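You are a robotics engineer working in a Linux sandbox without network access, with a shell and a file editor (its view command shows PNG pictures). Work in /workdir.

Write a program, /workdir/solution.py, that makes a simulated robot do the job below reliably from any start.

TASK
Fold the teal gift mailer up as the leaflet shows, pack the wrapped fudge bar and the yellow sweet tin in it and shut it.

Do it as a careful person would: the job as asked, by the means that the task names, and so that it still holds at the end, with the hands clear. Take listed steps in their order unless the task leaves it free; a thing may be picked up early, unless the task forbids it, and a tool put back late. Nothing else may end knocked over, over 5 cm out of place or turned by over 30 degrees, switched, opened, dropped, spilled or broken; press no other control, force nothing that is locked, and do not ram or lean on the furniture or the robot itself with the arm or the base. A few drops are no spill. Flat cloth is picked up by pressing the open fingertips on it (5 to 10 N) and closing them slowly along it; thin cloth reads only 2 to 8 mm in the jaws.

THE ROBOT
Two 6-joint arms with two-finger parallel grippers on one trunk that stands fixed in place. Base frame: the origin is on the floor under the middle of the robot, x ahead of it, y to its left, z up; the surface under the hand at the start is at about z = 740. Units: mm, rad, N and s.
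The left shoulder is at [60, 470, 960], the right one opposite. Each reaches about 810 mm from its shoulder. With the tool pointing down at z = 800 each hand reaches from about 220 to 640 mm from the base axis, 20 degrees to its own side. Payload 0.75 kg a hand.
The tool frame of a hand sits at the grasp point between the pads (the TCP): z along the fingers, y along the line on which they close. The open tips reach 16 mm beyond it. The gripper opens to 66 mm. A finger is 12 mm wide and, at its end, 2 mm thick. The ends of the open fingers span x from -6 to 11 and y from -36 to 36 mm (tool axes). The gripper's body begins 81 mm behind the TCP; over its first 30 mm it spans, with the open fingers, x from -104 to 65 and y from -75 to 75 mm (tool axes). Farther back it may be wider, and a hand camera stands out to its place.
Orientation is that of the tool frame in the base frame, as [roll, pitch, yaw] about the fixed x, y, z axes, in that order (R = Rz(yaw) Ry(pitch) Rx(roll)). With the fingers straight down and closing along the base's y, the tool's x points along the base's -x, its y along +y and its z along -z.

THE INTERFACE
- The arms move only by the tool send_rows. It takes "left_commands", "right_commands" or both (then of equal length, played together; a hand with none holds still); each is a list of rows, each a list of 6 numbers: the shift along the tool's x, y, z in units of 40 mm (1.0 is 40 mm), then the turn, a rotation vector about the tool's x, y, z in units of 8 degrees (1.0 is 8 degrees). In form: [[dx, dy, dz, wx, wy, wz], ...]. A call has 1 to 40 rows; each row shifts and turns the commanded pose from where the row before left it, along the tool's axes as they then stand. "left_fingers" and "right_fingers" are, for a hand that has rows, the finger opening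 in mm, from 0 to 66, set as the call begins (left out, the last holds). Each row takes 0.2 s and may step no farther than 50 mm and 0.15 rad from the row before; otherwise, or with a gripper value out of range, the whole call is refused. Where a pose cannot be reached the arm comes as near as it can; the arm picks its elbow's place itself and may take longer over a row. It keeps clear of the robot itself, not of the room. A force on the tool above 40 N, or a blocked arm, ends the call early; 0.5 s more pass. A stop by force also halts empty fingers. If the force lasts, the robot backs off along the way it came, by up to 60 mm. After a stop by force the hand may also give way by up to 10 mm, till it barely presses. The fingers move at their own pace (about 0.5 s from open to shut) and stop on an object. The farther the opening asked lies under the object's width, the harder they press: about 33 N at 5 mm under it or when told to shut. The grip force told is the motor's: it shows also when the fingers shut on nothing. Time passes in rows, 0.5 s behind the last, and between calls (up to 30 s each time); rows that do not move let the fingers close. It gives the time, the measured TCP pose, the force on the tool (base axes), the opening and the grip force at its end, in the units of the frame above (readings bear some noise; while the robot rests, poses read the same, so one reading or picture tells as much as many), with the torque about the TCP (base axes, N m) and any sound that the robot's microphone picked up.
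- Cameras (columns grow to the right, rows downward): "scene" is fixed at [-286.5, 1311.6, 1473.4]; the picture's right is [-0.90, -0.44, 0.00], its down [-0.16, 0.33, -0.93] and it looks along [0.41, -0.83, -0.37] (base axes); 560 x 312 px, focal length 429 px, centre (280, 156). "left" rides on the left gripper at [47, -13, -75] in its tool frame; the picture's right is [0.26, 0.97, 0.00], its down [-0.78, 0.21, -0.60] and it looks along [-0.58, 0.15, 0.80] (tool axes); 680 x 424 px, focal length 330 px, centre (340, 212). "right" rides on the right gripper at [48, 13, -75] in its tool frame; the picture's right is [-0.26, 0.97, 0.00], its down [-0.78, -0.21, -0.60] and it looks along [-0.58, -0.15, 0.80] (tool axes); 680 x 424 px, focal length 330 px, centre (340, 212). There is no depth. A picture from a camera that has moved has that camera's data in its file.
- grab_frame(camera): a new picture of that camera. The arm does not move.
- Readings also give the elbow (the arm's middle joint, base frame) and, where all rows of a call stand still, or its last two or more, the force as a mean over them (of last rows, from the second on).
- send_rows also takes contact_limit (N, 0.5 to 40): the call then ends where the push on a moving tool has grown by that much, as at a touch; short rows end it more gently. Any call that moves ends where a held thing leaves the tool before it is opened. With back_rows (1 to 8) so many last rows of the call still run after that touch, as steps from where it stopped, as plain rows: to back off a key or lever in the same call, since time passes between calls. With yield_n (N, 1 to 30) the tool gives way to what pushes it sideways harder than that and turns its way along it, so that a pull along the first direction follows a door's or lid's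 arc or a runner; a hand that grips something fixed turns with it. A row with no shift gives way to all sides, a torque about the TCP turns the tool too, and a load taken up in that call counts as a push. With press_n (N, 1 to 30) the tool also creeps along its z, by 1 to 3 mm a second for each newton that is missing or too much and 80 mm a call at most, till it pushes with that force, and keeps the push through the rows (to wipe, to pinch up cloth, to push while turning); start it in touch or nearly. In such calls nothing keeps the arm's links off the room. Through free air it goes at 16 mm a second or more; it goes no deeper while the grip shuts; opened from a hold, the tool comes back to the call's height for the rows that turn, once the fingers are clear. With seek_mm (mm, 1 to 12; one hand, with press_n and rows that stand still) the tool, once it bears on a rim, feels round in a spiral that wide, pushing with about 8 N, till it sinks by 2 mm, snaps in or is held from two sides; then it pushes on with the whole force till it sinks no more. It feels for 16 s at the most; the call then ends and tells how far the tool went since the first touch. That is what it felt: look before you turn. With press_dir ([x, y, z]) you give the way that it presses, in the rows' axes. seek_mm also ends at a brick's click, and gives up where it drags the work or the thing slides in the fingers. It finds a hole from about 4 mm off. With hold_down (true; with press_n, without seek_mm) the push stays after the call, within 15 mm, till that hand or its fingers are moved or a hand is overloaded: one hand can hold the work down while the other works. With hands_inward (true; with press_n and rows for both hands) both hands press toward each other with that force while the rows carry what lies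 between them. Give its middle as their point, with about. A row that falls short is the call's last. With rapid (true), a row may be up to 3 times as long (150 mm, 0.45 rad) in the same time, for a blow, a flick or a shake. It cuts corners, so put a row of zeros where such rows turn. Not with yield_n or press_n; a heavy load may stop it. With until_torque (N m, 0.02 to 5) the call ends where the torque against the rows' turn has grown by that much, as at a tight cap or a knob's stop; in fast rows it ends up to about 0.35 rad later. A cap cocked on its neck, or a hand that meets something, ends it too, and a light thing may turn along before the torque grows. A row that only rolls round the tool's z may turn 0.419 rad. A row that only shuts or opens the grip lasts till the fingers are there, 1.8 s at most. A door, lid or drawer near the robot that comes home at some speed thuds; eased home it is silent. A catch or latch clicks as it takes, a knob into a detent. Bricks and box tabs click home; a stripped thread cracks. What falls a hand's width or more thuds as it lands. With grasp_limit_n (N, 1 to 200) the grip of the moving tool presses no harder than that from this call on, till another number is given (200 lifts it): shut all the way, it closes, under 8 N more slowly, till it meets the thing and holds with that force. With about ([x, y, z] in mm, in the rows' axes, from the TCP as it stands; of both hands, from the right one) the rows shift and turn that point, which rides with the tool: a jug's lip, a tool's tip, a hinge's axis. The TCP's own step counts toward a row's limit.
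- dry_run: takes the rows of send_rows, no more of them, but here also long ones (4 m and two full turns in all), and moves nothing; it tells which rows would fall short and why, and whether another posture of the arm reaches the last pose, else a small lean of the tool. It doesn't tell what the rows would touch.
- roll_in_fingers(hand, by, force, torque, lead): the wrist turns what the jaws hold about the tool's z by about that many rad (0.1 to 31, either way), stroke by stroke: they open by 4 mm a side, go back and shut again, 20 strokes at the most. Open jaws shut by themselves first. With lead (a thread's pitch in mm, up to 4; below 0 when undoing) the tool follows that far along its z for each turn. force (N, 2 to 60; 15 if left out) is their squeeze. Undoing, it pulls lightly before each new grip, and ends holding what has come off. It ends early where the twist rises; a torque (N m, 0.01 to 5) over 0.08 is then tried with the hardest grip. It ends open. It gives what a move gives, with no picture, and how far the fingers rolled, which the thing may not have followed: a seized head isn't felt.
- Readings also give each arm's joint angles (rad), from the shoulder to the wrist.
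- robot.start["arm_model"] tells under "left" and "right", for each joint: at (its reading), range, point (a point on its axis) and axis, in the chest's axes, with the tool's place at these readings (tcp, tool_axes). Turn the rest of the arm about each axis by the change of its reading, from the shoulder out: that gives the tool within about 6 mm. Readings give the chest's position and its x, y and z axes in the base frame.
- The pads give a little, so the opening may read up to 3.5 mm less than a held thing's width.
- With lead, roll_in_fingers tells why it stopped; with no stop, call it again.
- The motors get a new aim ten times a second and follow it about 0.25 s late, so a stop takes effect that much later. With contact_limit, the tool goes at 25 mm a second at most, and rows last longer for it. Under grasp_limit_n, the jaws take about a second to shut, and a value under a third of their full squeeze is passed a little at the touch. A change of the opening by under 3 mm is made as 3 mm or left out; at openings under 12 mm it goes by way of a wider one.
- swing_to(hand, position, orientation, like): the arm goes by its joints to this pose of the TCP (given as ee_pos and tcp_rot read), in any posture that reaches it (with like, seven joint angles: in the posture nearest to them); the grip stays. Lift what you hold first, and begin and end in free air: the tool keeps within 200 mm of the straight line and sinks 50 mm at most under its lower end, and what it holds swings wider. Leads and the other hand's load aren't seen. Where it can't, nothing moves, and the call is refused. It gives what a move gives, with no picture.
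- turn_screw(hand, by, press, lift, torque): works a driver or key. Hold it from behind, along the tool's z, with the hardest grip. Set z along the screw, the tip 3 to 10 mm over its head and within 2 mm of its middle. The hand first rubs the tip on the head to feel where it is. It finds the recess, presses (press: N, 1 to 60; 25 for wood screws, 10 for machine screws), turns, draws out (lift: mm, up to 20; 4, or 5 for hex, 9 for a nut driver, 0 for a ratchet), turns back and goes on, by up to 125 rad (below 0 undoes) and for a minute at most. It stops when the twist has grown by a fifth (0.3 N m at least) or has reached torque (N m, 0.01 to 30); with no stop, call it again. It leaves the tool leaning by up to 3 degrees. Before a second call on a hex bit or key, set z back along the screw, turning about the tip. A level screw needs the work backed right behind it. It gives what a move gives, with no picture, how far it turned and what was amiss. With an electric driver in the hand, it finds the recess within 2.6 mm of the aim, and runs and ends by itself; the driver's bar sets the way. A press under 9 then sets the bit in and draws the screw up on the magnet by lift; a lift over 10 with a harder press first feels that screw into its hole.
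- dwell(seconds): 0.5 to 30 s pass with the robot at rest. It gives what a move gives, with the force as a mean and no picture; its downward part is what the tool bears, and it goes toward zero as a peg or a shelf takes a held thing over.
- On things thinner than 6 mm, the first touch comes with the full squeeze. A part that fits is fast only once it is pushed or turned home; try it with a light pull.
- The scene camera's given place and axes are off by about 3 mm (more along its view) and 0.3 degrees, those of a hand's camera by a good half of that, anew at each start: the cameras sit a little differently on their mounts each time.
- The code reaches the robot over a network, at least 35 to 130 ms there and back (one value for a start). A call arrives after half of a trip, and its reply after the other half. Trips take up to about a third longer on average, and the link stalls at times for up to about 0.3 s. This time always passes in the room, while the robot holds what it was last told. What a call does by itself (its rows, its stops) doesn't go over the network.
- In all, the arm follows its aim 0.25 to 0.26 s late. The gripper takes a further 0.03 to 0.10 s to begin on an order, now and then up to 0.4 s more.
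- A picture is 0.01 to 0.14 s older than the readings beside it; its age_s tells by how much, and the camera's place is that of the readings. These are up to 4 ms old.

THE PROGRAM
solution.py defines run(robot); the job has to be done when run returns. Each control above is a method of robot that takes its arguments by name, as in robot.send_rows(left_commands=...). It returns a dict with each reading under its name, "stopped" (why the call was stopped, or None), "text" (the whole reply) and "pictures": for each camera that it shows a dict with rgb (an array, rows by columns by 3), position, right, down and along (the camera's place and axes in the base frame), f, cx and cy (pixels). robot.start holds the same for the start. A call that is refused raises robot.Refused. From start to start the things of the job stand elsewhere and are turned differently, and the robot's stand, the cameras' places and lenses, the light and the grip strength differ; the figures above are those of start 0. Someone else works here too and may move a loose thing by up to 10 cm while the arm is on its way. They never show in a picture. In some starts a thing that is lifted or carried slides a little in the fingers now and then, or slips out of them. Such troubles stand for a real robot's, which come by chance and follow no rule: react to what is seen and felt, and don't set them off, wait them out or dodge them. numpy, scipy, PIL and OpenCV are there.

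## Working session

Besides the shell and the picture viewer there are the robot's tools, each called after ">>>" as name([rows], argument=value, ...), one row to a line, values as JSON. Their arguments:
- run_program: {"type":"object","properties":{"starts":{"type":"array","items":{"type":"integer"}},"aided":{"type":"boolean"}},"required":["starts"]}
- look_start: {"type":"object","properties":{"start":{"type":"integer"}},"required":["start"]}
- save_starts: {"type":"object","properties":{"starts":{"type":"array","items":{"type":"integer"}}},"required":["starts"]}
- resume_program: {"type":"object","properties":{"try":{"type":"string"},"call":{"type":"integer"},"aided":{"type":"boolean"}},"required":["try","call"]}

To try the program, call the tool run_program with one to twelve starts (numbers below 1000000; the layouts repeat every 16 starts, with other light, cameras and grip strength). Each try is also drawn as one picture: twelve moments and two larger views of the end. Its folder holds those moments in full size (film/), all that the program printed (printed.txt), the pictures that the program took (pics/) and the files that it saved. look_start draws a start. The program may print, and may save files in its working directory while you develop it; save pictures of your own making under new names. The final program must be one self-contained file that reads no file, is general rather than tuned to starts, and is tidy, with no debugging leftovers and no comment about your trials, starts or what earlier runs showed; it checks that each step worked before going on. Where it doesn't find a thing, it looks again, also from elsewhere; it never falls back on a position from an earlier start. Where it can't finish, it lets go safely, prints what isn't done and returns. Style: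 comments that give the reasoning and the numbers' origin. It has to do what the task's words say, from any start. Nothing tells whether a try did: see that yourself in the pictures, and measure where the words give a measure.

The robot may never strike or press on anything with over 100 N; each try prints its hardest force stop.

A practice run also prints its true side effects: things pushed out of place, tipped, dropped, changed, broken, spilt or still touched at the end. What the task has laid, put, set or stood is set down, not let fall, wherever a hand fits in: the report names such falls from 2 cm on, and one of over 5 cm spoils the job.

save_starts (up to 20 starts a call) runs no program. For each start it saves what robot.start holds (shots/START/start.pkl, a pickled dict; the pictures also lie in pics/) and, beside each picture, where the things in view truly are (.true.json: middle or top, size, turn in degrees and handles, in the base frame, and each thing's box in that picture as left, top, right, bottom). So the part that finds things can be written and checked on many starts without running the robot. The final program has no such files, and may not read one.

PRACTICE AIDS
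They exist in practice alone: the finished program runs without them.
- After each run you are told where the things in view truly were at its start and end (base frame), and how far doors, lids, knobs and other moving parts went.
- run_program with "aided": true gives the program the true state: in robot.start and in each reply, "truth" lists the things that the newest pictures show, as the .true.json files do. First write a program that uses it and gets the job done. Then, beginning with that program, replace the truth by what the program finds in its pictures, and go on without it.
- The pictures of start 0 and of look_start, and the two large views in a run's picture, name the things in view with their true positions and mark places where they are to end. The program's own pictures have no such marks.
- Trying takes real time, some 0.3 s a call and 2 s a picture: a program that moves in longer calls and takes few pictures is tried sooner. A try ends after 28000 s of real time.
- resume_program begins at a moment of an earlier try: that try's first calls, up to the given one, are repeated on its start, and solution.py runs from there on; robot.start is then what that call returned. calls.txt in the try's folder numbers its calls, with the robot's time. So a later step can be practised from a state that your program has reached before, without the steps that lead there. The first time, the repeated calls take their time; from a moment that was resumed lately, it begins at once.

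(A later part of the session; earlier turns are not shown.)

```bash
cd /workdir && cat src/h_things.py src/k_work.py
```

```text
# ---------------------------------------------------------------- the fudge bar and the tin

THICK = 18.0                         # of both
# Width as the jaws read it, and the grip in N; the bar's stays under the 7 N that dents soft food.
THINGS = {"tin": (46, 15), "fudge bar": (36, 4)}


def white_patches(view, mask, floor):
    """Patches of a mask that have a label's size, 57 x 36 mm: contour, pose, and the share of its frame it fills."""
    white = cv2.morphologyEx(ndi.binary_fill_holes(mask).astype("u1"), cv2.MORPH_OPEN, np.ones((5, 5), "u1"))
    for contour in cv2.findContours(white, cv2.RETR_EXTERNAL, cv2.CHAIN_APPROX_NONE)[0]:
        rim = on_plane(rays(cv2.convexHull(contour)[:, 0], view.pic), view.camera, floor + THICK)[:, :2].astype("f4")
        m = cv2.moments(rim)
        if not 1200 < m["m00"] < 2700:
            continue
        x, y = m["m10"] / m["m00"], m["m01"] / m["m00"]
        spread, axes = np.linalg.eigh([[m["mu20"], m["mu11"]], [m["mu11"], m["mu02"]]])
        if 225 < x < 720 and -300 < y < 365 and 1.4 < np.sqrt(spread[1] / spread[0]) < 1.8:      # on the work top
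            yaw = (np.degrees(np.arctan2(axes[1, 1], axes[0, 1])) + 90) % 180 - 90
            yield contour[:, 0], Pose((x, y, floor), rz(yaw)), m["m00"] / np.prod(cv2.minAreaRect(rim)[1])


def find_labels(view, floor):
    """Poses of the things whose white top label is in full view, if they lie at this height."""
    soft = view.soft + 6
    warmth = (soft[..., 0] - soft[..., 2]) / soft.sum(-1)          # the labels are 0.11 under the wood
    table = project(np.mgrid[220:721:5, -300:361:5, TABLE:TABLE + 1].reshape(3, -1).T, view.camera, view.pic)[0]
    table = table[at_pixels(view.clear.astype("u1"), table) > 0]
    if len(table) < 100:
        return {}
    wood = np.median(at_pixels(warmth, table))
    plain = (tealness(view.soft) < 0.12) & (soft.max(-1) > 45) & (view.hidden == 0)
    found, near_hidden = [], cv2.dilate(view.hidden, np.ones((5, 5), "u1"))
    for level in wood + vec(-0.08, -0.055, -0.03, -0.005):         # the hand's shadow warms a label by up to 0.08
        for contour, pose, fill in white_patches(view, plain & (warmth < level), floor):
            inside, ends = (project(pose @ [(x, y, THICK) for x in (-a, a) for y in (-11, 11)], view.camera, view.pic)[0]
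                            for a in (18, 32))
            label, around = (np.median(at_pixels(warmth, uv)) for uv in (inside, ends))
            # the tin's label is an oval (0.79 of its frame) on yellow, the bar's fills its frame and lies on tan
            name, low, high = ("tin", 0.18, 1) if fill < 0.87 else ("fudge bar", 0.07, 0.24)
            if low < around - label < high and not at_pixels(near_hidden, np.vstack([ends, contour]), 1).any():
                found.append((abs(level - label - 0.05), name, pose))
    return {name: pose for _, name, pose in sorted(found, key=lambda f: -f[0])}     # the best-suited level counts


def on_floor(box, thing):
    return (np.abs((box.pose.inv() @ thing.p)[:2]) < (WALL, SIDE)).all()


def spot_things(rig, hand):
    """Take a picture and note where the things in it lie, on the table or in the mailer."""
    view = take_view(rig, hand)
    found = find_labels(view, TABLE)
    found.update({name: pose for name, pose in find_labels(view, TABLE + CARD).items() if on_floor(rig.box, pose)})
    rig.things.update(found)
    return found


def find_thing(rig, name):
    """Look where a thing was last seen, then all over the left of the table and into the mailer."""
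    hand = rig.left
    spots = [rig.things[name].p] if name in rig.things else []
    spots += [vec(x, y, TABLE) for x, y in ((330, 160), (500, 120), (320, 280), (480, 250), (350, 30), (560, 0), (600, 180))]
    travel(rig, {rig.right: parked(rig.right)})
    for yaw in (-30, -90):                     # from a second side, as the lid or a finger may hide it
        for spot in spots + [rig.box.pose.p]:
            pose = overlook(hand, spot, 340, yaw)
            if has_room(rig, hand, pose, 15) and attempt(rig, lambda: travel(rig, {hand: pose}, {hand: 66}, rest=3)):
                if name in spot_things(rig, hand):
                    return rig.things[name]
    raise Failed("the %s was not found" % name)


def check_held(hand, name):
    if abs(hand.opening - THINGS[name][0] + 1) > 4:        # the pads give by up to 3.5 mm
        raise Failed("the %s is not in the fingers" % name)


def pick(rig, name, grips):
    """Take a thing by its long sides with the first fingertip pose (in its frame) that the arm reaches; returns it."""
    hand, thing = rig.left, find_thing(rig, name)
    grip = next((g for g in grips if hand.reaches(thing @ g) and hand.reaches((thing @ g).moved(UP * 50))), None)
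    if grip is None:
        raise Failed("the %s is out of reach" % name)
    # A last look from close by, with the whole label between the fingers: someone may have moved it meanwhile.
    travel(rig, {hand: thing @ grip @ Pose((25, 0, -80), np.eye(3))}, {hand: 66}, rest=3)
    again = spot_things(rig, hand).get(name)
    if again is None or np.linalg.norm(again.p - thing.p) > 20:
        raise Failed("the %s is no longer where it was" % name)
    if again.R[:, 0] @ thing.R[:, 0] < 0:
        again = again @ Pose((0, 0, 0), rz(180))
    rig.place({hand: [backed(again @ grip, 35), again @ grip]}, 60)
    rig.grip({hand: 0}, 14, grasp_limit_n=THINGS[name][1])      # under so light a limit the jaws shut slowly
    check_held(hand, name)
    return grip


def put_aside(rig, name, place):
    """Carry a thing to a place, just high enough to pass over the other one."""
    hand, lift = rig.left, UP * (THICK + 6)
    # Leaning, the hand reaches farther: a lot along the thing, a little across it. The tips stay 5 over the table.
    grip = pick(rig, name, [Pose((0, 0, 5 + abs(along) / 12 + 33 * sind(abs(cross))), rx(cross) @ ry(-along) @ DOWN)
                            for cross in (0, 7, -7, 13, -13) for along in (0, 12, -12, 24, -24, 36, -36, 48, -48)])
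    rig.move({hand: [hand.goal().moved(lift), (place @ grip).moved(lift)]}, 120)
    check_held(hand, name)
    rig.move({hand: place @ grip}, 30, rest=1)
    rig.grip({hand: 66}, 3, grasp_limit_n=200)
    rig.move({hand: hand.goal().moved(UP * 50)}, 100)
    rig.things[name] = place
    if np.linalg.norm(find_thing(rig, name).p - place.p) > 15:
        raise Failed("the %s is not at its place" % name)


def clear_table(rig):
    """The blank needs the middle of the table, so both things go to its near left corner, a finger's room apart."""
    names, places = list(THINGS), [flat(298, y, 0) for y in (328, 258)]
    for _ in range(10):
        for name in names:
            if name not in rig.things:
                find_thing(rig, name)
        name = min(names, key=lambda n: places[0].gap(rig.things[n])[0])       # so that the place is sure to be free
        if attempt(rig, lambda: put_aside(rig, name, places[0])):
            names.remove(name)
            places.pop(0)
        if not names:
            return
    raise Failed("the table could not be cleared")


# ---------------------------------------------------------------- front and back wall
# A wall's crease springs back by about 63 degrees from the farthest it was bent, so each panel is
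# bent that much too far. The hand gives way by about 1.5 mm for each newton: loaded() allows for it.

def leaning(azimuth, tilt, roll=0):
    """Tool axes of a hand that leans by tilt toward an azimuth.

    With roll 0 the fingers are abreast and the camera is below; with roll +-90 one lies over the other.
    """
    return rz(azimuth - 180) @ ry(-tilt) @ DOWN @ rz(roll)


def stacked(azimuth, tilt, camera=180):
    """One finger over the other, with the camera toward an azimuth. Also the lower finger's sign."""
    roll = 90 if sind(camera - azimuth) * (leaning(0, 0, 90)[1, 0]) > 0 else -90
    return leaning(azimuth, tilt, roll), int(np.sign(leaning(0, 0, roll)[0, 1]))


def finger_at(point, R, sign, opening):
    """The pose that puts the tip of one finger (sign: its side along the tool's y) at a point."""
    return Pose(np.asarray(point, float) - R[:, 1] * sign * opening / 2, R)


def press(rig, poses, force):
    """Come straight down on the card at {hand: pose} with shut fingers, and bear on it."""
    rig.place({h: p.moved(UP * 8) for h, p in poses.items()}, 100, fingers={h: 0 for h in poses}, within=2)
    rig.move({h: [p, h.loaded(p, -UP * force)] for h, p in poses.items()}, 25)


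def let_go(rig, hands, rise):
    """Take the load off first, so that the card isn't dragged."""
    rig.move({h: [h.tip(), h.tip().moved(UP * 10), h.tip().moved(UP * rise)] for h in hands}, 60)


def slide(rig, goal, spots, lean=25):
    """Drag the flat blank toward a goal with fingertips pressed on it at {hand: (x, y)}."""
    def on(hand, pose):
        return Pose(pose @ (*spots[hand], CARD), leaning(hand.side * 110, lean))

    def pulling(hand, a, b):                  # the table's friction is nearly as much as the 5 N pressed with
        return hand.loaded(on(hand, b), 4.5 * unit(on(hand, b).p - on(hand, a).p) - 5 * UP)

    start = rig.box.pose
    travel(rig, {h: on(h, start).moved(UP * 60) if h in spots else parked(h) for h in rig.hands}, {h: 0 for h in spots})
    press(rig, {h: on(h, start) for h in spots}, 5)
    way = [start.toward(goal, u) for u in np.linspace(0, 1, 20)]
    rig.move({h: [pulling(h, a, b) for a, b in zip(way, way[1:])] for h in spots}, 80)
    let_go(rig, list(spots), 60)
    rig.box = Mailer(goal, rig.box.angles)


def curl(rig, hand, name, length, angle):
    """Bend a flat panel up: one finger stands behind its crease, the other squeezes its edge, and the hand rocks.

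    The crease takes about 6 N at the edge. Friction gives that from a squeeze of 15 N, and the standing
    finger needs 22 N of weight not to slide under that squeeze.
    """
    squeeze, weight = 15, 22
    out = rig.box.pose.R @ PANELS[name][2]
    azimuth, span = np.degrees(np.arctan2(out[1], out[0])), length + 7
    edge = rig.box.folded({name: 0}).on(name, length - 2)
    foot = edge - out * span + UP * CARD
    R, outer = stacked(azimuth, 4.5)          # a lean that sets the outer finger lower by the card's thickness
    start = finger_at(edge + out * 7, R, outer, span)

    def rocked(tilt, force):
        return hand.loaded(finger_at(foot, stacked(azimuth, tilt)[0], -outer, span), -UP * force, foot)

    travel(rig, {rig.other(hand): parked(rig.other(hand)), hand: start.moved(UP * 60)}, {hand: span})
    rig.place({hand: start.moved(UP * 6)}, 80)
    # The outer finger comes down on the table and nudges the blank, so it is sure to lie against the edge.
    nudge = [hand.loaded(start.moved(-out * d), -UP * 5) for d in (0, 11)]
    rig.move({hand: nudge + [hand.loaded(finger_at(edge, stacked(azimuth, 2.5)[0], outer, span), -UP * weight)]}, 25)
    rig.move({hand: rocked(2, weight)}, fingers={hand: span - 12}, rest=3, grasp_limit_n=squeeze)
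    rig.move({hand: [rocked(a, weight) for a in steps(2, -angle)[1:]]}, 60, rest=3)
    rig.move({hand: rocked(-angle, 9)})        # opening drives the lower finger down, so most of the load goes first
    rig.move({hand: rocked(-angle, 0)}, fingers={hand: 66}, rest=2, grasp_limit_n=200)
    let_go(rig, [hand], 50)


def on_face(box, name, key, azimuth, opening=0, camera=180):
    """The lower fingertip on a panel's outer face, for a key: its angle, radius, place along, and the hand's tilt."""
    angle, radius, along, tilt = key
    R, lower = stacked(azimuth, tilt, camera)
    return finger_at(box.folded({name: angle}).on(name, radius, along, 0 if opening else 1), R, lower, opening)


def sweep(box, name, keys, *hold):
    """Poses of on_face() through a list of keys, 5 degrees apart."""
    return [on_face(box, name, key, *hold) for a, b in zip(keys, keys[1:])
            for key in np.linspace(a, b, int(abs(b[0] - a[0]) / 5) + 2)[1:]]


def felt_angle(hand, box, name, opening, sign):
    """The angle of a panel whose outer face touches this fingertip."""
    _, crease, out, _ = PANELS[name]
    tip = hand.tip() @ (0, sign * opening / 2, 0)
    d = box.folded({name: 0}).frame(name).inv() @ tip - crease
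    return np.degrees(np.arctan2(d[2], d @ out) + (CARD / 2 + (0 if opening else 1)) / np.hypot(d[2], d @ out))


def dragged(box, holder, hold):
    """The mailer, moved as far as the fingertips that press on it have given way since hold."""
    return Mailer(box.pose.moved((holder.tip().p - hold.p) * (1, 1, 0)), box.angles)


def raise_back(rig):
    """Slip a finger under the bent tuck flap and swing back wall and lid up as one board.

    With the jaws wide open and tilted by 60 degrees, the lower finger lies flattest while the
    gripper's body still clears the table.
    """
    (left, right), box = rig.hands, rig.box
    hold = Pose(box.pose @ (15, 0, CARD), stacked(-88, 38)[0])
    R, lower = stacked(88, 60)
    start, *under = (finger_at(box.pose @ p, R, lower, 66) for p in ((280, 10, 4.5), (266, 10, 4.5), (240, 10, 10)))
    travel(rig, {right: hold.moved(UP * 60), left: start.moved(UP * 50)}, {left: 66, right: 0})
    press(rig, {right: hold}, 16)
    rig.place({left: start}, 80)
    rig.move({left: under}, 40)
    # the radius is that of the tuck flap's middle; the lid comes near the holding hand at 112 degrees
    keys = [(3, 186, 10, 60), (15, 188, 10, 60), (30, 190, 10, 58), (50, 192, 10, 55), (75, 194, 10, 50),
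            (100, 195, 10, 45), (112, 195, 10, 45)]
    rig.move({left: sweep(box, "back", keys, 88, 66)}, 60)
    rig.dwell(10)                             # a crease sets while it is held
    rig.move({left: sweep(box, "back", keys[:-4:-1] + [(45, 200, 10, 55), (40, 240, 10, 55)], 88, 66)}, 100)
    let_go(rig, [right], 30)


def crease_back(rig):
    """Fold the half-raised back wall right over the floor, so that it springs back to upright.

    The finger pushes just above the lid's crease (radius 72), which then hardly bends.
    """
    (left, right), box = rig.hands, rig.box
    hold = Pose(box.pose @ (-50, -80, CARD), leaning(box.pose.yaw() - 146, 43, 105))      # beside the lid's way
    keys = [(35, 200, -40, 70), (40, 140, -50, 70), (60, 125, -55, 70), (80, 80, -55, 65), (100, 72, -40, 55),
            (138, 72, -35, 45)]
    travel(rig, {right: hold.moved(UP * 50), left: on_face(box, "back", keys[0], 88)}, {left: 0, right: 0})
    press(rig, {right: hold}, 20)
    hold = right.tip()
    rig.move({left: sweep(box, "back", keys, 88)}, 70)
    pin = left.goal()
    for force in (7, 11, 15):
        if felt_angle(left, dragged(box, right, hold), "back", 0, stacked(88, 45)[1]) > 137:
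            break
        rig.move({left: left.loaded(pin, -UP * force)}, 40, rest=1)
    # From here on the folding finger pins the mailer by itself, and the lid needs the holder's room.
    box = dragged(box, right, hold)
    rig.box = box.folded({"back": 138})
    let_go(rig, [right], 10)
    travel(rig, {right: parked(right)})
    rig.move({left: left.loaded(on_face(box, "back", (156, 72, -35, 45), 88), -UP * 21)}, 40, rest=2)
    rig.dwell(2)
    rig.move({left: sweep(box, "back", [(145, 72, -35, 45), (90, 72, -40, 55), (25, 110, -50, 55)], 88)}, 80)
    let_go(rig, [left], 60)


def raise_front(rig):
    """Slip a finger under the bent front wall, beside its thumb notch, and fold it over to 146 degrees."""
    (left, right), box = rig.hands, rig.box
    hold = Pose(box.pose @ (18, 75, CARD), leaning(box.pose.yaw() + 90, 40, 90))
    R, lower = stacked(-85, 60)
    start, *under = (finger_at(box.pose @ p, R, lower, 66) for p in ((-122, 45, 4.5), (-108, 45, 4.5), (-98, 45, 8)))
    travel(rig, {left: hold.moved(UP * 70), right: start.moved(UP * 50)}, {left: 0, right: 66})
    press(rig, {left: hold}, 20)
    hold = left.tip()
    rig.place({right: start}, 80)
    rig.move({right: under}, 40)
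    keys = [(10, 45, 45, 60), (30, 47, 45, 60), (60, 48, 45, 60), (90, 48, 45, 55), (135, 48, 45, 50)]
    rig.move({right: sweep(box, "front", keys, -85, 66)}, 50)
    key = keys[-1]
    for _ in range(4):                        # the arm gives way, so the wall is pushed on till it is felt to be there
        short = 146 - felt_angle(right, dragged(box, left, hold), "front", 66, lower)
        if short < 1.5 or key[0] >= 170:
            break
        last, key = key, (min(key[0] + short + 2, 170), *key[1:])
        rig.move({right: sweep(box, "front", [last, key], -85, 66)}, 40, rest=1)
    rig.dwell(2)
    rig.move({right: sweep(box, "front", [key, (90, 50, 45, 50), (50, 70, 45, 50)], -85, 66)}, 80)
    let_go(rig, [left, right], 70)


# ---------------------------------------------------------------- ears and side walls
# One hand holds the mailer by its front wall while the other works on its own side.

def front_grip(hand, box, lean=32):
    """The pose that pinches the standing front wall from above, halfway down and clear of the notch."""
    # On the flat blank the fingers would lie level, pointing at the crease.
    R = box.frame("front").R @ ry(-90) @ rz(90 * hand.side) @ DOWN @ ry(lean)
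    return Pose(box.on("front", HEIGHT - 30, hand.side * 38, -CARD / 2), R)


def grips_card(hand):
    """One or two layers of card read 1.8 to 5.5 mm."""
    return 0.9 < hand.opening < 7


def pinch(rig, hand, what):
    rig.grip({hand: 0}, 4)
    if not grips_card(hand):
        raise Failed("the %s is not in the fingers" % what)


def grips_front(hand, box):
    """Whether the hand still has the front wall, about where it took it."""
    return grips_card(hand) and front_grip(hand, box).gap(hand.tip())[0] < 22


def take_front(rig, hand):
    # Leaning to its own side leaves the other hand room; on a mailer turned far that would point at the robot.
    grip = front_grip(hand, rig.box.folded({"front": 88}), 32 if abs(rig.box.pose.yaw()) < 30 else 12)
    travel(rig, {hand: backed(grip, 60)}, {hand: 34})
    rig.place({hand: grip}, 80)
    pinch(rig, hand, "front wall")
    hand.holds = grip


def drop_front(rig, hand):
    rig.move({hand: hand.holds}, 30)
    rig.grip({hand: 30}, 3)
    hand.holds = None
    rig.move({hand: backed(hand.goal(), 60)}, 100, free=True)


def carry_box(rig, hand, goal):
    """Slide the held mailer over the table, with a little of its weight taken off."""
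    start, grip = rig.box.pose, rig.box.pose.inv() @ hand.holds
    rig.move({hand: [start.toward(goal, u).moved(UP * 2) @ grip for u in np.linspace(0, 1, 12)] + [goal @ grip]},
             100, rest=1)
    hand.holds, rig.box.pose = goal @ grip, goal


def fold_ear(rig, hand, wall):
    """Push an ear round to 158 degrees with shut fingers, from behind it: it may lean outward by 35."""
    box, back = rig.box, 1 if wall == "back" else -1
    # At these angles of the ear: the fingertip's radius and height, the hand's tilt and azimuth. The tip goes
    # lower as the ear turns in, to stay on it. At the back, the hand has to start flat enough to pass under the wing.
    angles = (-42, 0, 90, 150)
    course = ((50, 38, 37, 37), (29, 26, 17, 14), (58, 58, 52, 50) if back > 0 else (50, 50, 52, 50),
              (92, 95, 100, 90 + 18 * back))

    def pose(angle):
        radius, height, tilt, azimuth = (np.interp(angle, angles, values) for values in course)
        return on_face(box, (wall + " ear", hand.side), (angle, radius, back * (WALL + height), tilt),
                       box.pose.yaw() + hand.side * azimuth, 0, 0)

    start = pose(-42)
    travel(rig, {hand: backed(start, 35)}, {hand: 0})
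    rig.place({hand: start}, 80)
    rig.move({hand: [pose(a) for a in steps(-42, 158)]}, 50)
    rig.move({hand: [pose(a) for a in steps(158, 60)] + [pose(60).moved(-start.R[:, 2] * 50)]}, 80)


def stand_back(rig, hand):
    """Bring back wall and lid upright with the pad of an open finger, reaching down behind the wing.

    A back wall that leans out by 10 degrees lifts its ears into the way of the side walls' tops.
    """
    box = rig.box

    def pose(angle):
        R = leaning(box.pose.yaw() + hand.side * 90, 52)       # steep enough to clear a half-raised side wall
        return finger_at(box.folded({"back": angle}).on("lid", 78, hand.side * 64), R, hand.side, 66)

    first = box.angles["back"] - 14
    travel(rig, {hand: backed(pose(first), 85)}, {hand: 66})
    rig.move({hand: [pose(a) for a in steps(first, 97)]}, 70, rest=1)
    rig.move({hand: [pose(70), backed(pose(70), 85)]}, 90)
    rig.box = box.folded({"back": 85})


def raise_side(rig, hand):
    """Swing a side's three panels up as one board, with a finger under them."""
    box, holder, side = rig.box, rig.other(hand), hand.side
    grip, azimuth = holder.holds, box.pose.yaw() + side * 90
    R, lower = stacked(azimuth, 60, 0)
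    start, *under = (finger_at(box.pose @ (0, side * y, z), R, lower, 66) for y, z in ((232, 5), (210, 5), (190, 9)))
    travel(rig, {hand: start.moved(UP * 40)}, {hand: 66})
    rig.place({hand: start}, 60)
    # Tipped by 5 degrees over its far edge, the mailer lifts this side's end by 26 mm.
    far_edge = Pose(box.pose @ (0, -side * SIDE, 0), box.pose.R)
    rig.move({holder: grip.about(far_edge, rx(side * 5)).moved(UP)}, 40)
    rig.move({hand: under}, 40)
    rig.move({holder: [grip, holder.loaded(grip, -UP * 14)]}, 30)
    keys = [(5, 102, 0, 60), (30, 104, 0, 60), (60, 106, 0, 60), (115, 106, 0, 60)]      # the ears stop it about here
    rig.move({hand: sweep(box, ("outer", side), keys, azimuth, 66, 0)}, 60)
    rig.move({hand: sweep(box, ("outer", side), [keys[-1], (60, 112, 0, 60), (45, 160, 0, 60)], azimuth, 66, 0)}, 80)


def over_side(hand, box, y, z, tilt, opening):
    """Fingers astride a side wall, the inner one at (y, z), leaning 7 degrees off the lid."""
    R, outer = stacked(box.pose.yaw() + hand.side * 90, tilt, 0)
    return finger_at(box.pose @ (-2, hand.side * y, z), R @ ry(7), -outer, opening)


def roll_side(rig, hand):
    """Draw the raised side in over the ears, and close the jaws on it so that its inner wall hangs down."""
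    box, holder = rig.box, rig.other(hand)
    rig.move({holder: holder.loaded(holder.holds, -UP * 14)}, 30)
    # The inner finger follows the inner wall's outer face: (y, z, tilt), from the side's cross-section.
    if box.angles["top", hand.side] + box.angles["inner", hand.side] < 60:
        opening, keys = 55, [(190, 80, 15), (140, 96, 19), (100, 104, 24), (70, 100, 26), (48, 84, 28), (42, 68, 28)]
    else:                                     # rolled before and sprung out, it leans lower
        opening, keys = 45, [(105, 100, 25), (102, 63, 25), (51, 63, 25)]
    travel(rig, {hand: over_side(hand, box, *keys[0], opening)}, {hand: opening})
    rig.move({hand: [over_side(hand, box, *key, opening) for key in keys[1:]]}, 70)
    for y, z, tilt, opening in (42, 46, 15, 50), (50, 30, 0, 40), (61, 32, 0, 29), (71, 36, 0, 19):
        rig.move({hand: over_side(hand, box, y, z, tilt, opening)}, 50, {hand: opening})


def lock_side(rig, hand):
    """Pinch the doubled wall and rock it till its tabs click into the floor's slots."""
    box, heard = rig.box, rig.clicks

    def tilted(pose, tilt, height):
        return pose.about(Pose(box.pose @ (0, hand.side * 90, height), box.pose.R), rx(hand.side * tilt))

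    for _ in range(8):
        rig.move({hand: over_side(hand, box, 80, 38, 0, 10)}, 50, {hand: 16}, rest=1)
        rig.grip({hand: 0}, 3)
        grip = hand.tip()
        if hand.opening > 10:                 # wider than the wall and an ear: the tabs drag on the floor
            rig.move({hand: tilted(grip, -14, 38).moved(UP * 3)}, 40, rest=2)
            rig.move({hand: grip}, 40, rest=1)
        rig.move({hand: hand.loaded(tilted(grip, 18, 62), -UP * 14)}, 40, rest=2)
        rig.move({hand: tilted(grip, 18, 62)}, 30)
        if rig.clicks > heard:
            break
    rig.move({hand: [over_side(hand, box, 70, z, 0, 30) for z in (45, 85)]}, 80, {hand: 30})


def press_top(rig, hand):
    """Push the wall's narrow top down, so that the tabs are home."""
    top = Pose(rig.box.pose @ (-2, hand.side * 82.5, 66), rig.box.pose.R @ ry(-20) @ rz(hand.side * 90) @ DOWN)
    travel(rig, {hand: top.moved(UP * 30)}, {hand: 0})
    press(rig, {hand: top}, 20)
    let_go(rig, [hand], 40)
```

>>> run_program(starts=[100,101,102,103,104,105,106,107,108,109,110,111])

```text
start 100: the program ran to its end; ended at 1068 s after 487 calls; force stops 0; side effects: none; picture: runs/064_start100/film.png
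truly, at the start (base frame, mm): teal gift mailer middle [272.0, -151.0, 741.0], turned -93.0 degrees; wrapped fudge bar middle [307.0, 142.0, 749.0], turned 5.0 degrees; teal gift mailer inside top [276.0, -151.0, 743.0], turned -93.0 degrees; yellow sweet tin middle [496.0, 116.0, 749.0], turned 43.0 degrees; teal gift mailer left inner wall middle [281.0, 35.0, 741.0], turned to 0.0 degrees (shut 90.0, open 0.0); teal gift mailer right back ear middle [349.0, -263.0, 741.0], turned to 0.0 degrees (shut 90.0, open 0.0); teal gift mailer left wall top middle [279.0, 2.0, 741.0], turned to 0.0 degrees (shut 90.0, open 0.0); teal gift mailer back wall middle [356.0, -155.0, 741.0], turned to -0.0 degrees (shut 90.0, open 0.0); teal gift mailer right lid wing middle [433.0, -259.0, 741.0], turned to 0.0 degrees (shut 90.0, open 0.0); teal gift mailer right outer wall middle [266.0, -270.0, 741.0], turned to -0.0 degrees (shut 90.0, open 0.0); teal gift mailer left outer wall middle [278.0, -32.0, 741.0], turned to -0.0 degrees (shut 90.0, open 0.0); teal gift mailer lid middle [438.0, -159.0, 741.0], turned to -0.0 degrees (shut 90.0, open 0.0); teal gift mailer left back ear middle [360.0, -47.0, 741.0], turned to 0.0 degrees (shut 90.0, open 0.0); teal gift mailer right wall top middle [264.0, -304.0, 741.0], turned to 0.0 degrees (shut 90.0, open 0.0); teal gift mailer right inner wall middle [262.0, -337.0, 741.0], turned to 0.0 degrees (shut 90.0, open 0.0); teal gift mailer left front ear middle [195.0, -38.0, 741.0], turned to -0.0 degrees (shut 90.0, open 0.0)
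truly, at the end (base frame, mm): teal gift mailer left wall top middle [384.0, 186.0, 803.0], turned to 89.4 degrees (shut 90.0, open 0.0); teal gift mailer left lid wing middle [385.0, 173.0, 779.0], turned to 103.2 degrees (shut 90.0, open 0.0); teal gift mailer lid middle [383.0, 101.0, 800.0], turned to 91.1 degrees (shut 90.0, open 0.0); teal gift mailer left outer wall middle [384.0, 189.0, 772.0], turned to 89.5 degrees (shut 90.0, open 0.0); teal gift mailer left inner wall middle [384.0, 182.0, 773.0], turned to 89.9 degrees (shut 90.0, open 0.0); teal gift mailer front wall middle [328.0, 102.0, 772.0], turned to 89.2 degrees (shut 90.0, open 0.0); teal gift mailer tuck flap middle [331.0, 102.0, 771.0], turned to 88.5 degrees (shut 90.0, open 0.0); teal gift mailer back wall middle [435.0, 99.0, 772.0], turned to 91.1 degrees (shut 90.0, open 0.0); teal gift mailer right wall top middle [380.0, 15.0, 803.0], turned to 88.2 degrees (shut 90.0, open 0.0); teal gift mailer right lid wing middle [381.0, 25.0, 778.0], turned to 92.6 degrees (shut 90.0, open 0.0); teal gift mailer right inner wall middle [380.0, 19.0, 773.0], turned to 91.2 degrees (shut 90.0, open 0.0); teal gift mailer right outer wall middle [380.0, 12.0, 772.0], turned to 89.5 degrees (shut 90.0, open 0.0); leaflet middle [578.0, -569.0, 873.0], turned -85.0 degrees
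truly, parts that move: teal gift mailer left inner wall turns from 90 (shut) to 0 (open) degrees: 0 at the start, 0 to 106.2 on the way, 89.9 at the end; teal gift mailer right back ear turns from 90 (shut) to 0 (open) degrees: 0 at the start, -24.9 to 161.2 on the way, 89.5 at the end; teal gift mailer left wall top turns from 90 (shut) to 0 (open) degrees: 0 at the start, -0.1 to 99.6 on the way, 89.4 at the end; teal gift mailer back wall turns from 90 (shut) to 0 (open) degrees: -0 at the start, -0 to 147.3 on the way, 91.1 at the end; teal gift mailer right lid wing turns from 90 (shut) to 0 (open) degrees: 0 at the start, 0 to 172 on the way, 92.6 at the end; teal gift mailer right outer wall turns from 90 (shut) to 0 (open) degrees: -0 at the start, -0.1 to 90.4 on the way, 89.5 at the end; teal gift mailer left outer wall turns from 90 (shut) to 0 (open) degrees: -0 at the start, -0 to 90.4 on the way, 89.5 at the end; teal gift mailer lid turns from 90 (shut) to 0 (open) degrees: -0 at the start, -55.5 to 91.4 on the way, 91.1 at the end
The mailer is folded, packed and shut.

start 101: the program ran to its end; ended at 1170 s after 517 calls; force stops 1, the hardest at 40 N; side effects: none; picture: runs/064_start101/film.png
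truly, at the start (base frame, mm): teal gift mailer middle [304.0, -176.0, 741.0], turned -82.0 degrees; wrapped fudge bar middle [360.0, 157.0, 749.0], turned -10.0 degrees; yellow sweet tin middle [486.0, 172.0, 749.0], turned 43.0 degrees; teal gift mailer back wall middle [387.0, -165.0, 741.0], turned to -0.0 degrees (shut 90.0, open 0.0); teal gift mailer right back ear middle [400.0, -273.0, 741.0], turned to 0.0 degrees (shut 90.0, open 0.0); teal gift mailer lid middle [469.0, -155.0, 741.0], turned to -0.0 degrees (shut 90.0, open 0.0); teal gift mailer right lid wing middle [482.0, -253.0, 741.0], turned to 0.0 degrees (shut 90.0, open 0.0); teal gift mailer right outer wall middle [319.0, -294.0, 741.0], turned to -0.0 degrees (shut 90.0, open 0.0); teal gift mailer left back ear middle [371.0, -58.0, 741.0], turned to 0.0 degrees (shut 90.0, open 0.0); teal gift mailer right wall top middle [324.0, -328.0, 741.0], turned to 0.0 degrees (shut 90.0, open 0.0); teal gift mailer left inner wall middle [279.0, 8.0, 741.0], turned to 0.0 degrees (shut 90.0, open 0.0); teal gift mailer left lid wing middle [456.0, -56.0, 741.0], turned to 0.0 degrees (shut 90.0, open 0.0); teal gift mailer tuck flap middle [547.0, -144.0, 741.0], turned to -0.0 degrees (shut 90.0, open 0.0); teal gift mailer front wall middle [221.0, -187.0, 741.0], turned to 0.0 degrees (shut 90.0, open 0.0); teal gift mailer left wall top middle [284.0, -25.0, 741.0], turned to 0.0 degrees (shut 90.0, open 0.0); teal gift mailer left outer wall middle [288.0, -59.0, 741.0], turned to -0.0 degrees (shut 90.0, open 0.0)
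truly, at the end (base frame, mm): teal gift mailer middle [410.0, 102.0, 741.0], turned -82.0 degrees; teal gift mailer left wall top middle [397.0, 187.0, 803.0], turned to 88.7 degrees (shut 90.0, open 0.0); teal gift mailer left lid wing middle [400.0, 174.0, 778.0], turned to 103.1 degrees (shut 90.0, open 0.0); teal gift mailer left outer wall middle [397.0, 190.0, 772.0], turned to 89.5 degrees (shut 90.0, open 0.0); teal gift mailer left inner wall middle [398.0, 183.0, 773.0], turned to 90.7 degrees (shut 90.0, open 0.0); teal gift mailer lid middle [410.0, 102.0, 800.0], turned to 91.3 degrees (shut 90.0, open 0.0); teal gift mailer front wall middle [356.0, 95.0, 772.0], turned to 89.2 degrees (shut 90.0, open 0.0); teal gift mailer tuck flap middle [359.0, 95.0, 771.0], turned to 88.3 degrees (shut 90.0, open 0.0); teal gift mailer back wall middle [462.0, 110.0, 772.0], turned to 91.2 degrees (shut 90.0, open 0.0); teal gift mailer right wall top middle [422.0, 18.0, 803.0], turned to 87.7 degrees (shut 90.0, open 0.0); teal gift mailer right inner wall middle [421.0, 22.0, 773.0], turned to 91.6 degrees (shut 90.0, open 0.0); teal gift mailer right outer wall middle [422.0, 15.0, 772.0], turned to 89.5 degrees (shut 90.0, open 0.0); leaflet middle [587.0, -600.0, 873.0], turned -94.0 degrees
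truly, parts that move: teal gift mailer back wall turns from 90 (shut) to 0 (open) degrees: -0 at the start, -0 to 150.1 on the way, 91.2 at the end; teal gift mailer right back ear turns from 90 (shut) to 0 (open) degrees: 0 at the start, -33.1 to 155.9 on the way, 89.5 at the end; teal gift mailer lid turns from 90 (shut) to 0 (open) degrees: -0 at the start, -56.2 to 91.4 on the way, 91.3 at the end; teal gift mailer right lid wing turns from 90 (shut) to 0 (open) degrees: 0 at the start, 0 to 172 on the way, 102.7 at the end; teal gift mailer right outer wall turns from 90 (shut) to 0 (open) degrees: -0 at the start, -0 to 90.4 on the way, 89.5 at the end; teal gift mailer left back ear turns from 90 (shut) to 0 (open) degrees: 0 at the start, -33.1 to 152.8 on the way, 89.5 at the end; teal gift mailer right wall top turns from 90 (shut) to 0 (open) degrees: 0 at the start, -0.1 to 96.2 on the way, 87.7 at the end; teal gift mailer left inner wall turns from 90 (shut) to 0 (open) degrees: 0 at the start, -0.1 to 108.3 on the way, 90.7 at the end
The mailer is folded, packed and shut.

start 102: the program ran to its end; ended at 1521 s after 673 calls; force stops 0; side effects: none; picture: runs/064_start102/film.png
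truly, at the start (base frame, mm): teal gift mailer middle [368.0, -170.0, 741.0], turned -88.0 degrees; wrapped fudge bar middle [337.0, 178.0, 749.0], turned -28.0 degrees; teal gift mailer inside top [372.0, -170.0, 743.0], turned -88.0 degrees; yellow sweet tin middle [469.0, 84.0, 749.0], turned 2.0 degrees; teal gift mailer right back ear middle [454.0, -277.0, 741.0], turned to 0.0 degrees (shut 90.0, open 0.0); teal gift mailer right outer wall middle [372.0, -289.0, 741.0], turned to -0.0 degrees (shut 90.0, open 0.0); teal gift mailer right wall top middle [373.0, -323.0, 741.0], turned to 0.0 degrees (shut 90.0, open 0.0); teal gift mailer right inner wall middle [373.0, -356.0, 741.0], turned to 0.0 degrees (shut 90.0, open 0.0); teal gift mailer right lid wing middle [538.0, -265.0, 741.0], turned to 0.0 degrees (shut 90.0, open 0.0); teal gift mailer back wall middle [453.0, -168.0, 741.0], turned to -0.0 degrees (shut 90.0, open 0.0); teal gift mailer right front ear middle [289.0, -281.0, 741.0], turned to -0.0 degrees (shut 90.0, open 0.0); teal gift mailer lid middle [535.0, -166.0, 741.0], turned to -0.0 degrees (shut 90.0, open 0.0); teal gift mailer front wall middle [285.0, -173.0, 741.0], turned to 0.0 degrees (shut 90.0, open 0.0); leaflet middle [525.0, -539.0, 873.0], turned -96.0 degrees; teal gift mailer tuck flap middle [613.0, -164.0, 741.0], turned to -0.0 degrees (shut 90.0, open 0.0); teal gift mailer left back ear middle [448.0, -60.0, 741.0], turned to 0.0 degrees (shut 90.0, open 0.0)
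truly, at the end (base frame, mm): teal gift mailer middle [394.0, 85.0, 741.0], turned -88.0 degrees; wrapped fudge bar middle [376.0, 103.0, 752.0], turned -93.0 degrees; teal gift mailer inside top [398.0, 85.0, 743.0], turned -88.0 degrees; yellow sweet tin middle [421.0, 67.0, 752.0], turned -91.0 degrees; teal gift mailer tuck flap middle [432.0, 86.0, 916.0], turned to 73.2 degrees (shut 90.0, open 0.0); teal gift mailer left lid wing middle [429.0, 157.0, 857.0], turned to 103.6 degrees (shut 90.0, open 0.0); teal gift mailer left wall top middle [392.0, 170.0, 803.0], turned to 88.4 degrees (shut 90.0, open 0.0); teal gift mailer lid middle [452.0, 86.0, 854.0], turned to -6.2 degrees (shut 90.0, open 0.0); teal gift mailer left outer wall middle [392.0, 173.0, 772.0], turned to 89.5 degrees (shut 90.0, open 0.0); teal gift mailer left inner wall middle [392.0, 166.0, 773.0], turned to 90.9 degrees (shut 90.0, open 0.0); teal gift mailer front wall middle [341.0, 83.0, 772.0], turned to 89.8 degrees (shut 90.0, open 0.0); teal gift mailer right lid wing middle [447.0, -12.0, 855.0], turned to 20.8 degrees (shut 90.0, open 0.0); teal gift mailer back wall middle [448.0, 86.0, 772.0], turned to 90.6 degrees (shut 90.0, open 0.0); leaflet middle [526.0, -539.0, 873.0], turned -97.0 degrees; teal gift mailer right wall top middle [397.0, 0.0, 803.0], turned to 90.2 degrees (shut 90.0, open 0.0); teal gift mailer right inner wall middle [397.0, 3.0, 773.0], turned to 89.1 degrees (shut 90.0, open 0.0)
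truly, parts that move: teal gift mailer right back ear turns from 90 (shut) to 0 (open) degrees: 0 at the start, -34.6 to 156.9 on the way, 89.5 at the end; teal gift mailer right outer wall turns from 90 (shut) to 0 (open) degrees: -0 at the start, -0 to 90.4 on the way, 89.5 at the end; teal gift mailer right wall top turns from 90 (shut) to 0 (open) degrees: 0 at the start, -0.1 to 98.5 on the way, 90.2 at the end; teal gift mailer right inner wall turns from 90 (shut) to 0 (open) degrees: 0 at the start, -0.1 to 108.5 on the way, 89.1 at the end; teal gift mailer right lid wing turns from 90 (shut) to 0 (open) degrees: 0 at the start, -7.7 to 39.5 on the way, 20.8 at the end; teal gift mailer back wall turns from 90 (shut) to 0 (open) degrees: -0 at the start, -0 to 150.6 on the way, 90.6 at the end; teal gift mailer right front ear turns from 90 (shut) to 0 (open) degrees: -0 at the start, -37.9 to 163.1 on the way, 89.5 at the end; teal gift mailer lid turns from 90 (shut) to 0 (open) degrees: -0 at the start, -55.4 to 11.3 on the way, -6.2 at the end
Stopped, as folding the wings did not work. Not done: shutting the lid.

start 103: the program ran to its end; ended at 1081 s after 482 calls; force stops 0; side effects: none; picture: runs/064_start103/film.png
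truly, at the start (base frame, mm): teal gift mailer middle [349.0, -185.0, 741.0], turned -93.0 degrees; wrapped fudge bar middle [279.0, 118.0, 749.0], turned 13.0 degrees; teal gift mailer inside top [353.0, -185.0, 743.0], turned -93.0 degrees; yellow sweet tin middle [489.0, 167.0, 749.0], turned 29.0 degrees; teal gift mailer back wall middle [433.0, -190.0, 741.0], turned to -0.0 degrees (shut 90.0, open 0.0); teal gift mailer front wall middle [266.0, -180.0, 741.0], turned to 0.0 degrees (shut 90.0, open 0.0); teal gift mailer left back ear middle [438.0, -82.0, 741.0], turned to 0.0 degrees (shut 90.0, open 0.0); teal gift mailer left outer wall middle [356.0, -66.0, 741.0], turned to -0.0 degrees (shut 90.0, open 0.0); teal gift mailer right back ear middle [425.0, -298.0, 741.0], turned to 0.0 degrees (shut 90.0, open 0.0); teal gift mailer right outer wall middle [342.0, -304.0, 741.0], turned to -0.0 degrees (shut 90.0, open 0.0); teal gift mailer lid middle [516.0, -195.0, 741.0], turned to -0.0 degrees (shut 90.0, open 0.0); teal gift mailer left wall top middle [358.0, -33.0, 741.0], turned to 0.0 degrees (shut 90.0, open 0.0); teal gift mailer left front ear middle [273.0, -72.0, 741.0], turned to -0.0 degrees (shut 90.0, open 0.0); teal gift mailer right wall top middle [340.0, -338.0, 741.0], turned to 0.0 degrees (shut 90.0, open 0.0); teal gift mailer left lid wing middle [522.0, -96.0, 741.0], turned to 0.0 degrees (shut 90.0, open 0.0); teal gift mailer right lid wing middle [510.0, -294.0, 741.0], turned to 0.0 degrees (shut 90.0, open 0.0)
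truly, at the end (base frame, mm): teal gift mailer middle [378.0, 93.0, 741.0], turned -92.0 degrees; teal gift mailer left wall top middle [381.0, 178.0, 803.0], turned to 88.4 degrees (shut 90.0, open 0.0); teal gift mailer left lid wing middle [381.0, 165.0, 779.0], turned to 103.2 degrees (shut 90.0, open 0.0); teal gift mailer left outer wall middle [381.0, 182.0, 772.0], turned to 89.5 degrees (shut 90.0, open 0.0); teal gift mailer lid middle [378.0, 93.0, 800.0], turned to 91.2 degrees (shut 90.0, open 0.0); teal gift mailer front wall middle [324.0, 95.0, 772.0], turned to 89.2 degrees (shut 90.0, open 0.0); teal gift mailer tuck flap middle [327.0, 95.0, 771.0], turned to 88.4 degrees (shut 90.0, open 0.0); teal gift mailer back wall middle [430.0, 91.0, 772.0], turned to 91.2 degrees (shut 90.0, open 0.0); teal gift mailer right wall top middle [374.0, 8.0, 802.0], turned to 91.7 degrees (shut 90.0, open 0.0); teal gift mailer right inner wall middle [374.0, 12.0, 772.0], turned to 87.7 degrees (shut 90.0, open 0.0); teal gift mailer right outer wall middle [374.0, 5.0, 772.0], turned to 89.6 degrees (shut 90.0, open 0.0); leaflet middle [533.0, -555.0, 873.0], turned -96.0 degrees
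truly, parts that move: teal gift mailer back wall turns from 90 (shut) to 0 (open) degrees: -0 at the start, -0.1 to 152.7 on the way, 91.2 at the end; teal gift mailer front wall turns from 90 (shut) to 0 (open) degrees: 0 at the start, 0 to 149.1 on the way, 89.2 at the end; teal gift mailer left back ear turns from 90 (shut) to 0 (open) degrees: 0 at the start, -42.1 to 160.9 on the way, 89.5 at the end; teal gift mailer left outer wall turns from 90 (shut) to 0 (open) degrees: -0 at the start, -0 to 90.4 on the way, 89.5 at the end; teal gift mailer right back ear turns from 90 (shut) to 0 (open) degrees: 0 at the start, -42.1 to 157.6 on the way, 89.5 at the end; teal gift mailer right outer wall turns from 90 (shut) to 0 (open) degrees: -0 at the start, -0 to 90.4 on the way, 89.6 at the end; teal gift mailer lid turns from 90 (shut) to 0 (open) degrees: -0 at the start, -57 to 91.4 on the way, 91.2 at the end; teal gift mailer left wall top turns from 90 (shut) to 0 (open) degrees: 0 at the start, -0.1 to 99.7 on the way, 88.4 at the end
The mailer is folded, packed and shut.

start 104: the program ran to its end; ended at 1091 s after 460 calls; force stops 0; side effects: none; picture: runs/064_start104/film.png
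truly, at the start (base frame, mm): teal gift mailer middle [327.0, -101.0, 741.0], turned -84.0 degrees; wrapped fudge bar middle [305.0, 221.0, 749.0], turned -18.0 degrees; teal gift mailer inside top [331.0, -100.0, 743.0], turned -84.0 degrees; yellow sweet tin middle [497.0, 180.0, 749.0], turned -5.0 degrees; teal gift mailer back wall middle [411.0, -92.0, 741.0], turned to -0.0 degrees (shut 90.0, open 0.0); teal gift mailer front wall middle [244.0, -109.0, 741.0], turned to 0.0 degrees (shut 90.0, open 0.0); teal gift mailer right outer wall middle [339.0, -219.0, 741.0], turned to -0.0 degrees (shut 90.0, open 0.0); teal gift mailer right back ear middle [420.0, -200.0, 741.0], turned to 0.0 degrees (shut 90.0, open 0.0); teal gift mailer right front ear middle [256.0, -217.0, 741.0], turned to -0.0 degrees (shut 90.0, open 0.0); teal gift mailer left outer wall middle [315.0, 18.0, 741.0], turned to -0.0 degrees (shut 90.0, open 0.0); teal gift mailer right wall top middle [343.0, -253.0, 741.0], turned to 0.0 degrees (shut 90.0, open 0.0); teal gift mailer left back ear middle [399.0, 16.0, 741.0], turned to 0.0 degrees (shut 90.0, open 0.0); teal gift mailer left inner wall middle [309.0, 84.0, 741.0], turned to 0.0 degrees (shut 90.0, open 0.0); teal gift mailer lid middle [493.0, -84.0, 741.0], turned to -0.0 degrees (shut 90.0, open 0.0); teal gift mailer left wall top middle [312.0, 51.0, 741.0], turned to 0.0 degrees (shut 90.0, open 0.0); teal gift mailer right inner wall middle [346.0, -286.0, 741.0], turned to 0.0 degrees (shut 90.0, open 0.0)
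truly, at the end (base frame, mm): teal gift mailer middle [387.0, 96.0, 741.0], turned -95.0 degrees; teal gift mailer left wall top middle [394.0, 181.0, 803.0], turned to 87.2 degrees (shut 90.0, open 0.0); teal gift mailer lid middle [387.0, 96.0, 800.0], turned to 91.5 degrees (shut 90.0, open 0.0); teal gift mailer left outer wall middle [395.0, 185.0, 772.0], turned to 89.5 degrees (shut 90.0, open 0.0); teal gift mailer left inner wall middle [394.0, 177.0, 773.0], turned to 92.2 degrees (shut 90.0, open 0.0); teal gift mailer front wall middle [333.0, 101.0, 772.0], turned to 89.2 degrees (shut 90.0, open 0.0); teal gift mailer tuck flap middle [336.0, 101.0, 771.0], turned to 88.1 degrees (shut 90.0, open 0.0); teal gift mailer right wall top middle [380.0, 11.0, 803.0], turned to 86.2 degrees (shut 90.0, open 0.0); teal gift mailer back wall middle [440.0, 92.0, 772.0], turned to 91.1 degrees (shut 90.0, open 0.0); teal gift mailer right lid wing middle [382.0, 20.0, 778.0], turned to 92.5 degrees (shut 90.0, open 0.0); teal gift mailer right inner wall middle [380.0, 15.0, 773.0], turned to 93.1 degrees (shut 90.0, open 0.0); teal gift mailer right outer wall middle [379.0, 8.0, 772.0], turned to 89.6 degrees (shut 90.0, open 0.0); leaflet middle [532.0, -599.0, 873.0], turned -78.0 degrees
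truly, parts that move: teal gift mailer back wall turns from 90 (shut) to 0 (open) degrees: -0 at the start, -0 to 147 on the way, 91.1 at the end; teal gift mailer front wall turns from 90 (shut) to 0 (open) degrees: 0 at the start, 0 to 149 on the way, 89.2 at the end; teal gift mailer right outer wall turns from 90 (shut) to 0 (open) degrees: -0 at the start, -0 to 90.4 on the way, 89.6 at the end; teal gift mailer right back ear turns from 90 (shut) to 0 (open) degrees: 0 at the start, -24 to 155.2 on the way, 89.5 at the end; teal gift mailer right front ear turns from 90 (shut) to 0 (open) degrees: -0 at the start, -36.3 to 156.6 on the way, 89.5 at the end; teal gift mailer left outer wall turns from 90 (shut) to 0 (open) degrees: -0 at the start, -0 to 90.4 on the way, 89.5 at the end; teal gift mailer right wall top turns from 90 (shut) to 0 (open) degrees: 0 at the start, -0.1 to 93.1 on the way, 86.2 at the end; teal gift mailer left back ear turns from 90 (shut) to 0 (open) degrees: 0 at the start, -24 to 155.7 on the way, 89.5 at the end
The mailer is folded, packed and shut.

start 105: the program ran to its end; ended at 1145 s after 504 calls; force stops 2, the hardest at 48 N; side effects: none; picture: runs/064_start105/film.png
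truly, at the start (base frame, mm): teal gift mailer middle [316.0, -120.0, 741.0], turned -73.0 degrees; wrapped fudge bar middle [336.0, 177.0, 749.0], turned 16.0 degrees; teal gift mailer inside top [320.0, -119.0, 743.0], turned -73.0 degrees; yellow sweet tin middle [525.0, 184.0, 749.0], turned 1.0 degrees; teal gift mailer left lid wing middle [446.0, 24.0, 741.0], turned to 0.0 degrees (shut 90.0, open 0.0); teal gift mailer left back ear middle [363.0, 8.0, 741.0], turned to 0.0 degrees (shut 90.0, open 0.0); teal gift mailer left inner wall middle [261.0, 58.0, 741.0], turned to 0.0 degrees (shut 90.0, open 0.0); teal gift mailer left wall top middle [271.0, 26.0, 741.0], turned to 0.0 degrees (shut 90.0, open 0.0); teal gift mailer left outer wall middle [281.0, -6.0, 741.0], turned to -0.0 degrees (shut 90.0, open 0.0); teal gift mailer front wall middle [236.0, -145.0, 741.0], turned to 0.0 degrees (shut 90.0, open 0.0); teal gift mailer lid middle [475.0, -71.0, 741.0], turned to -0.0 degrees (shut 90.0, open 0.0); teal gift mailer back wall middle [396.0, -96.0, 741.0], turned to -0.0 degrees (shut 90.0, open 0.0); teal gift mailer right outer wall middle [351.0, -234.0, 741.0], turned to -0.0 degrees (shut 90.0, open 0.0); teal gift mailer right front ear middle [269.0, -248.0, 741.0], turned to -0.0 degrees (shut 90.0, open 0.0); teal gift mailer right back ear middle [427.0, -200.0, 741.0], turned to 0.0 degrees (shut 90.0, open 0.0); teal gift mailer right wall top middle [361.0, -266.0, 741.0], turned to 0.0 degrees (shut 90.0, open 0.0)
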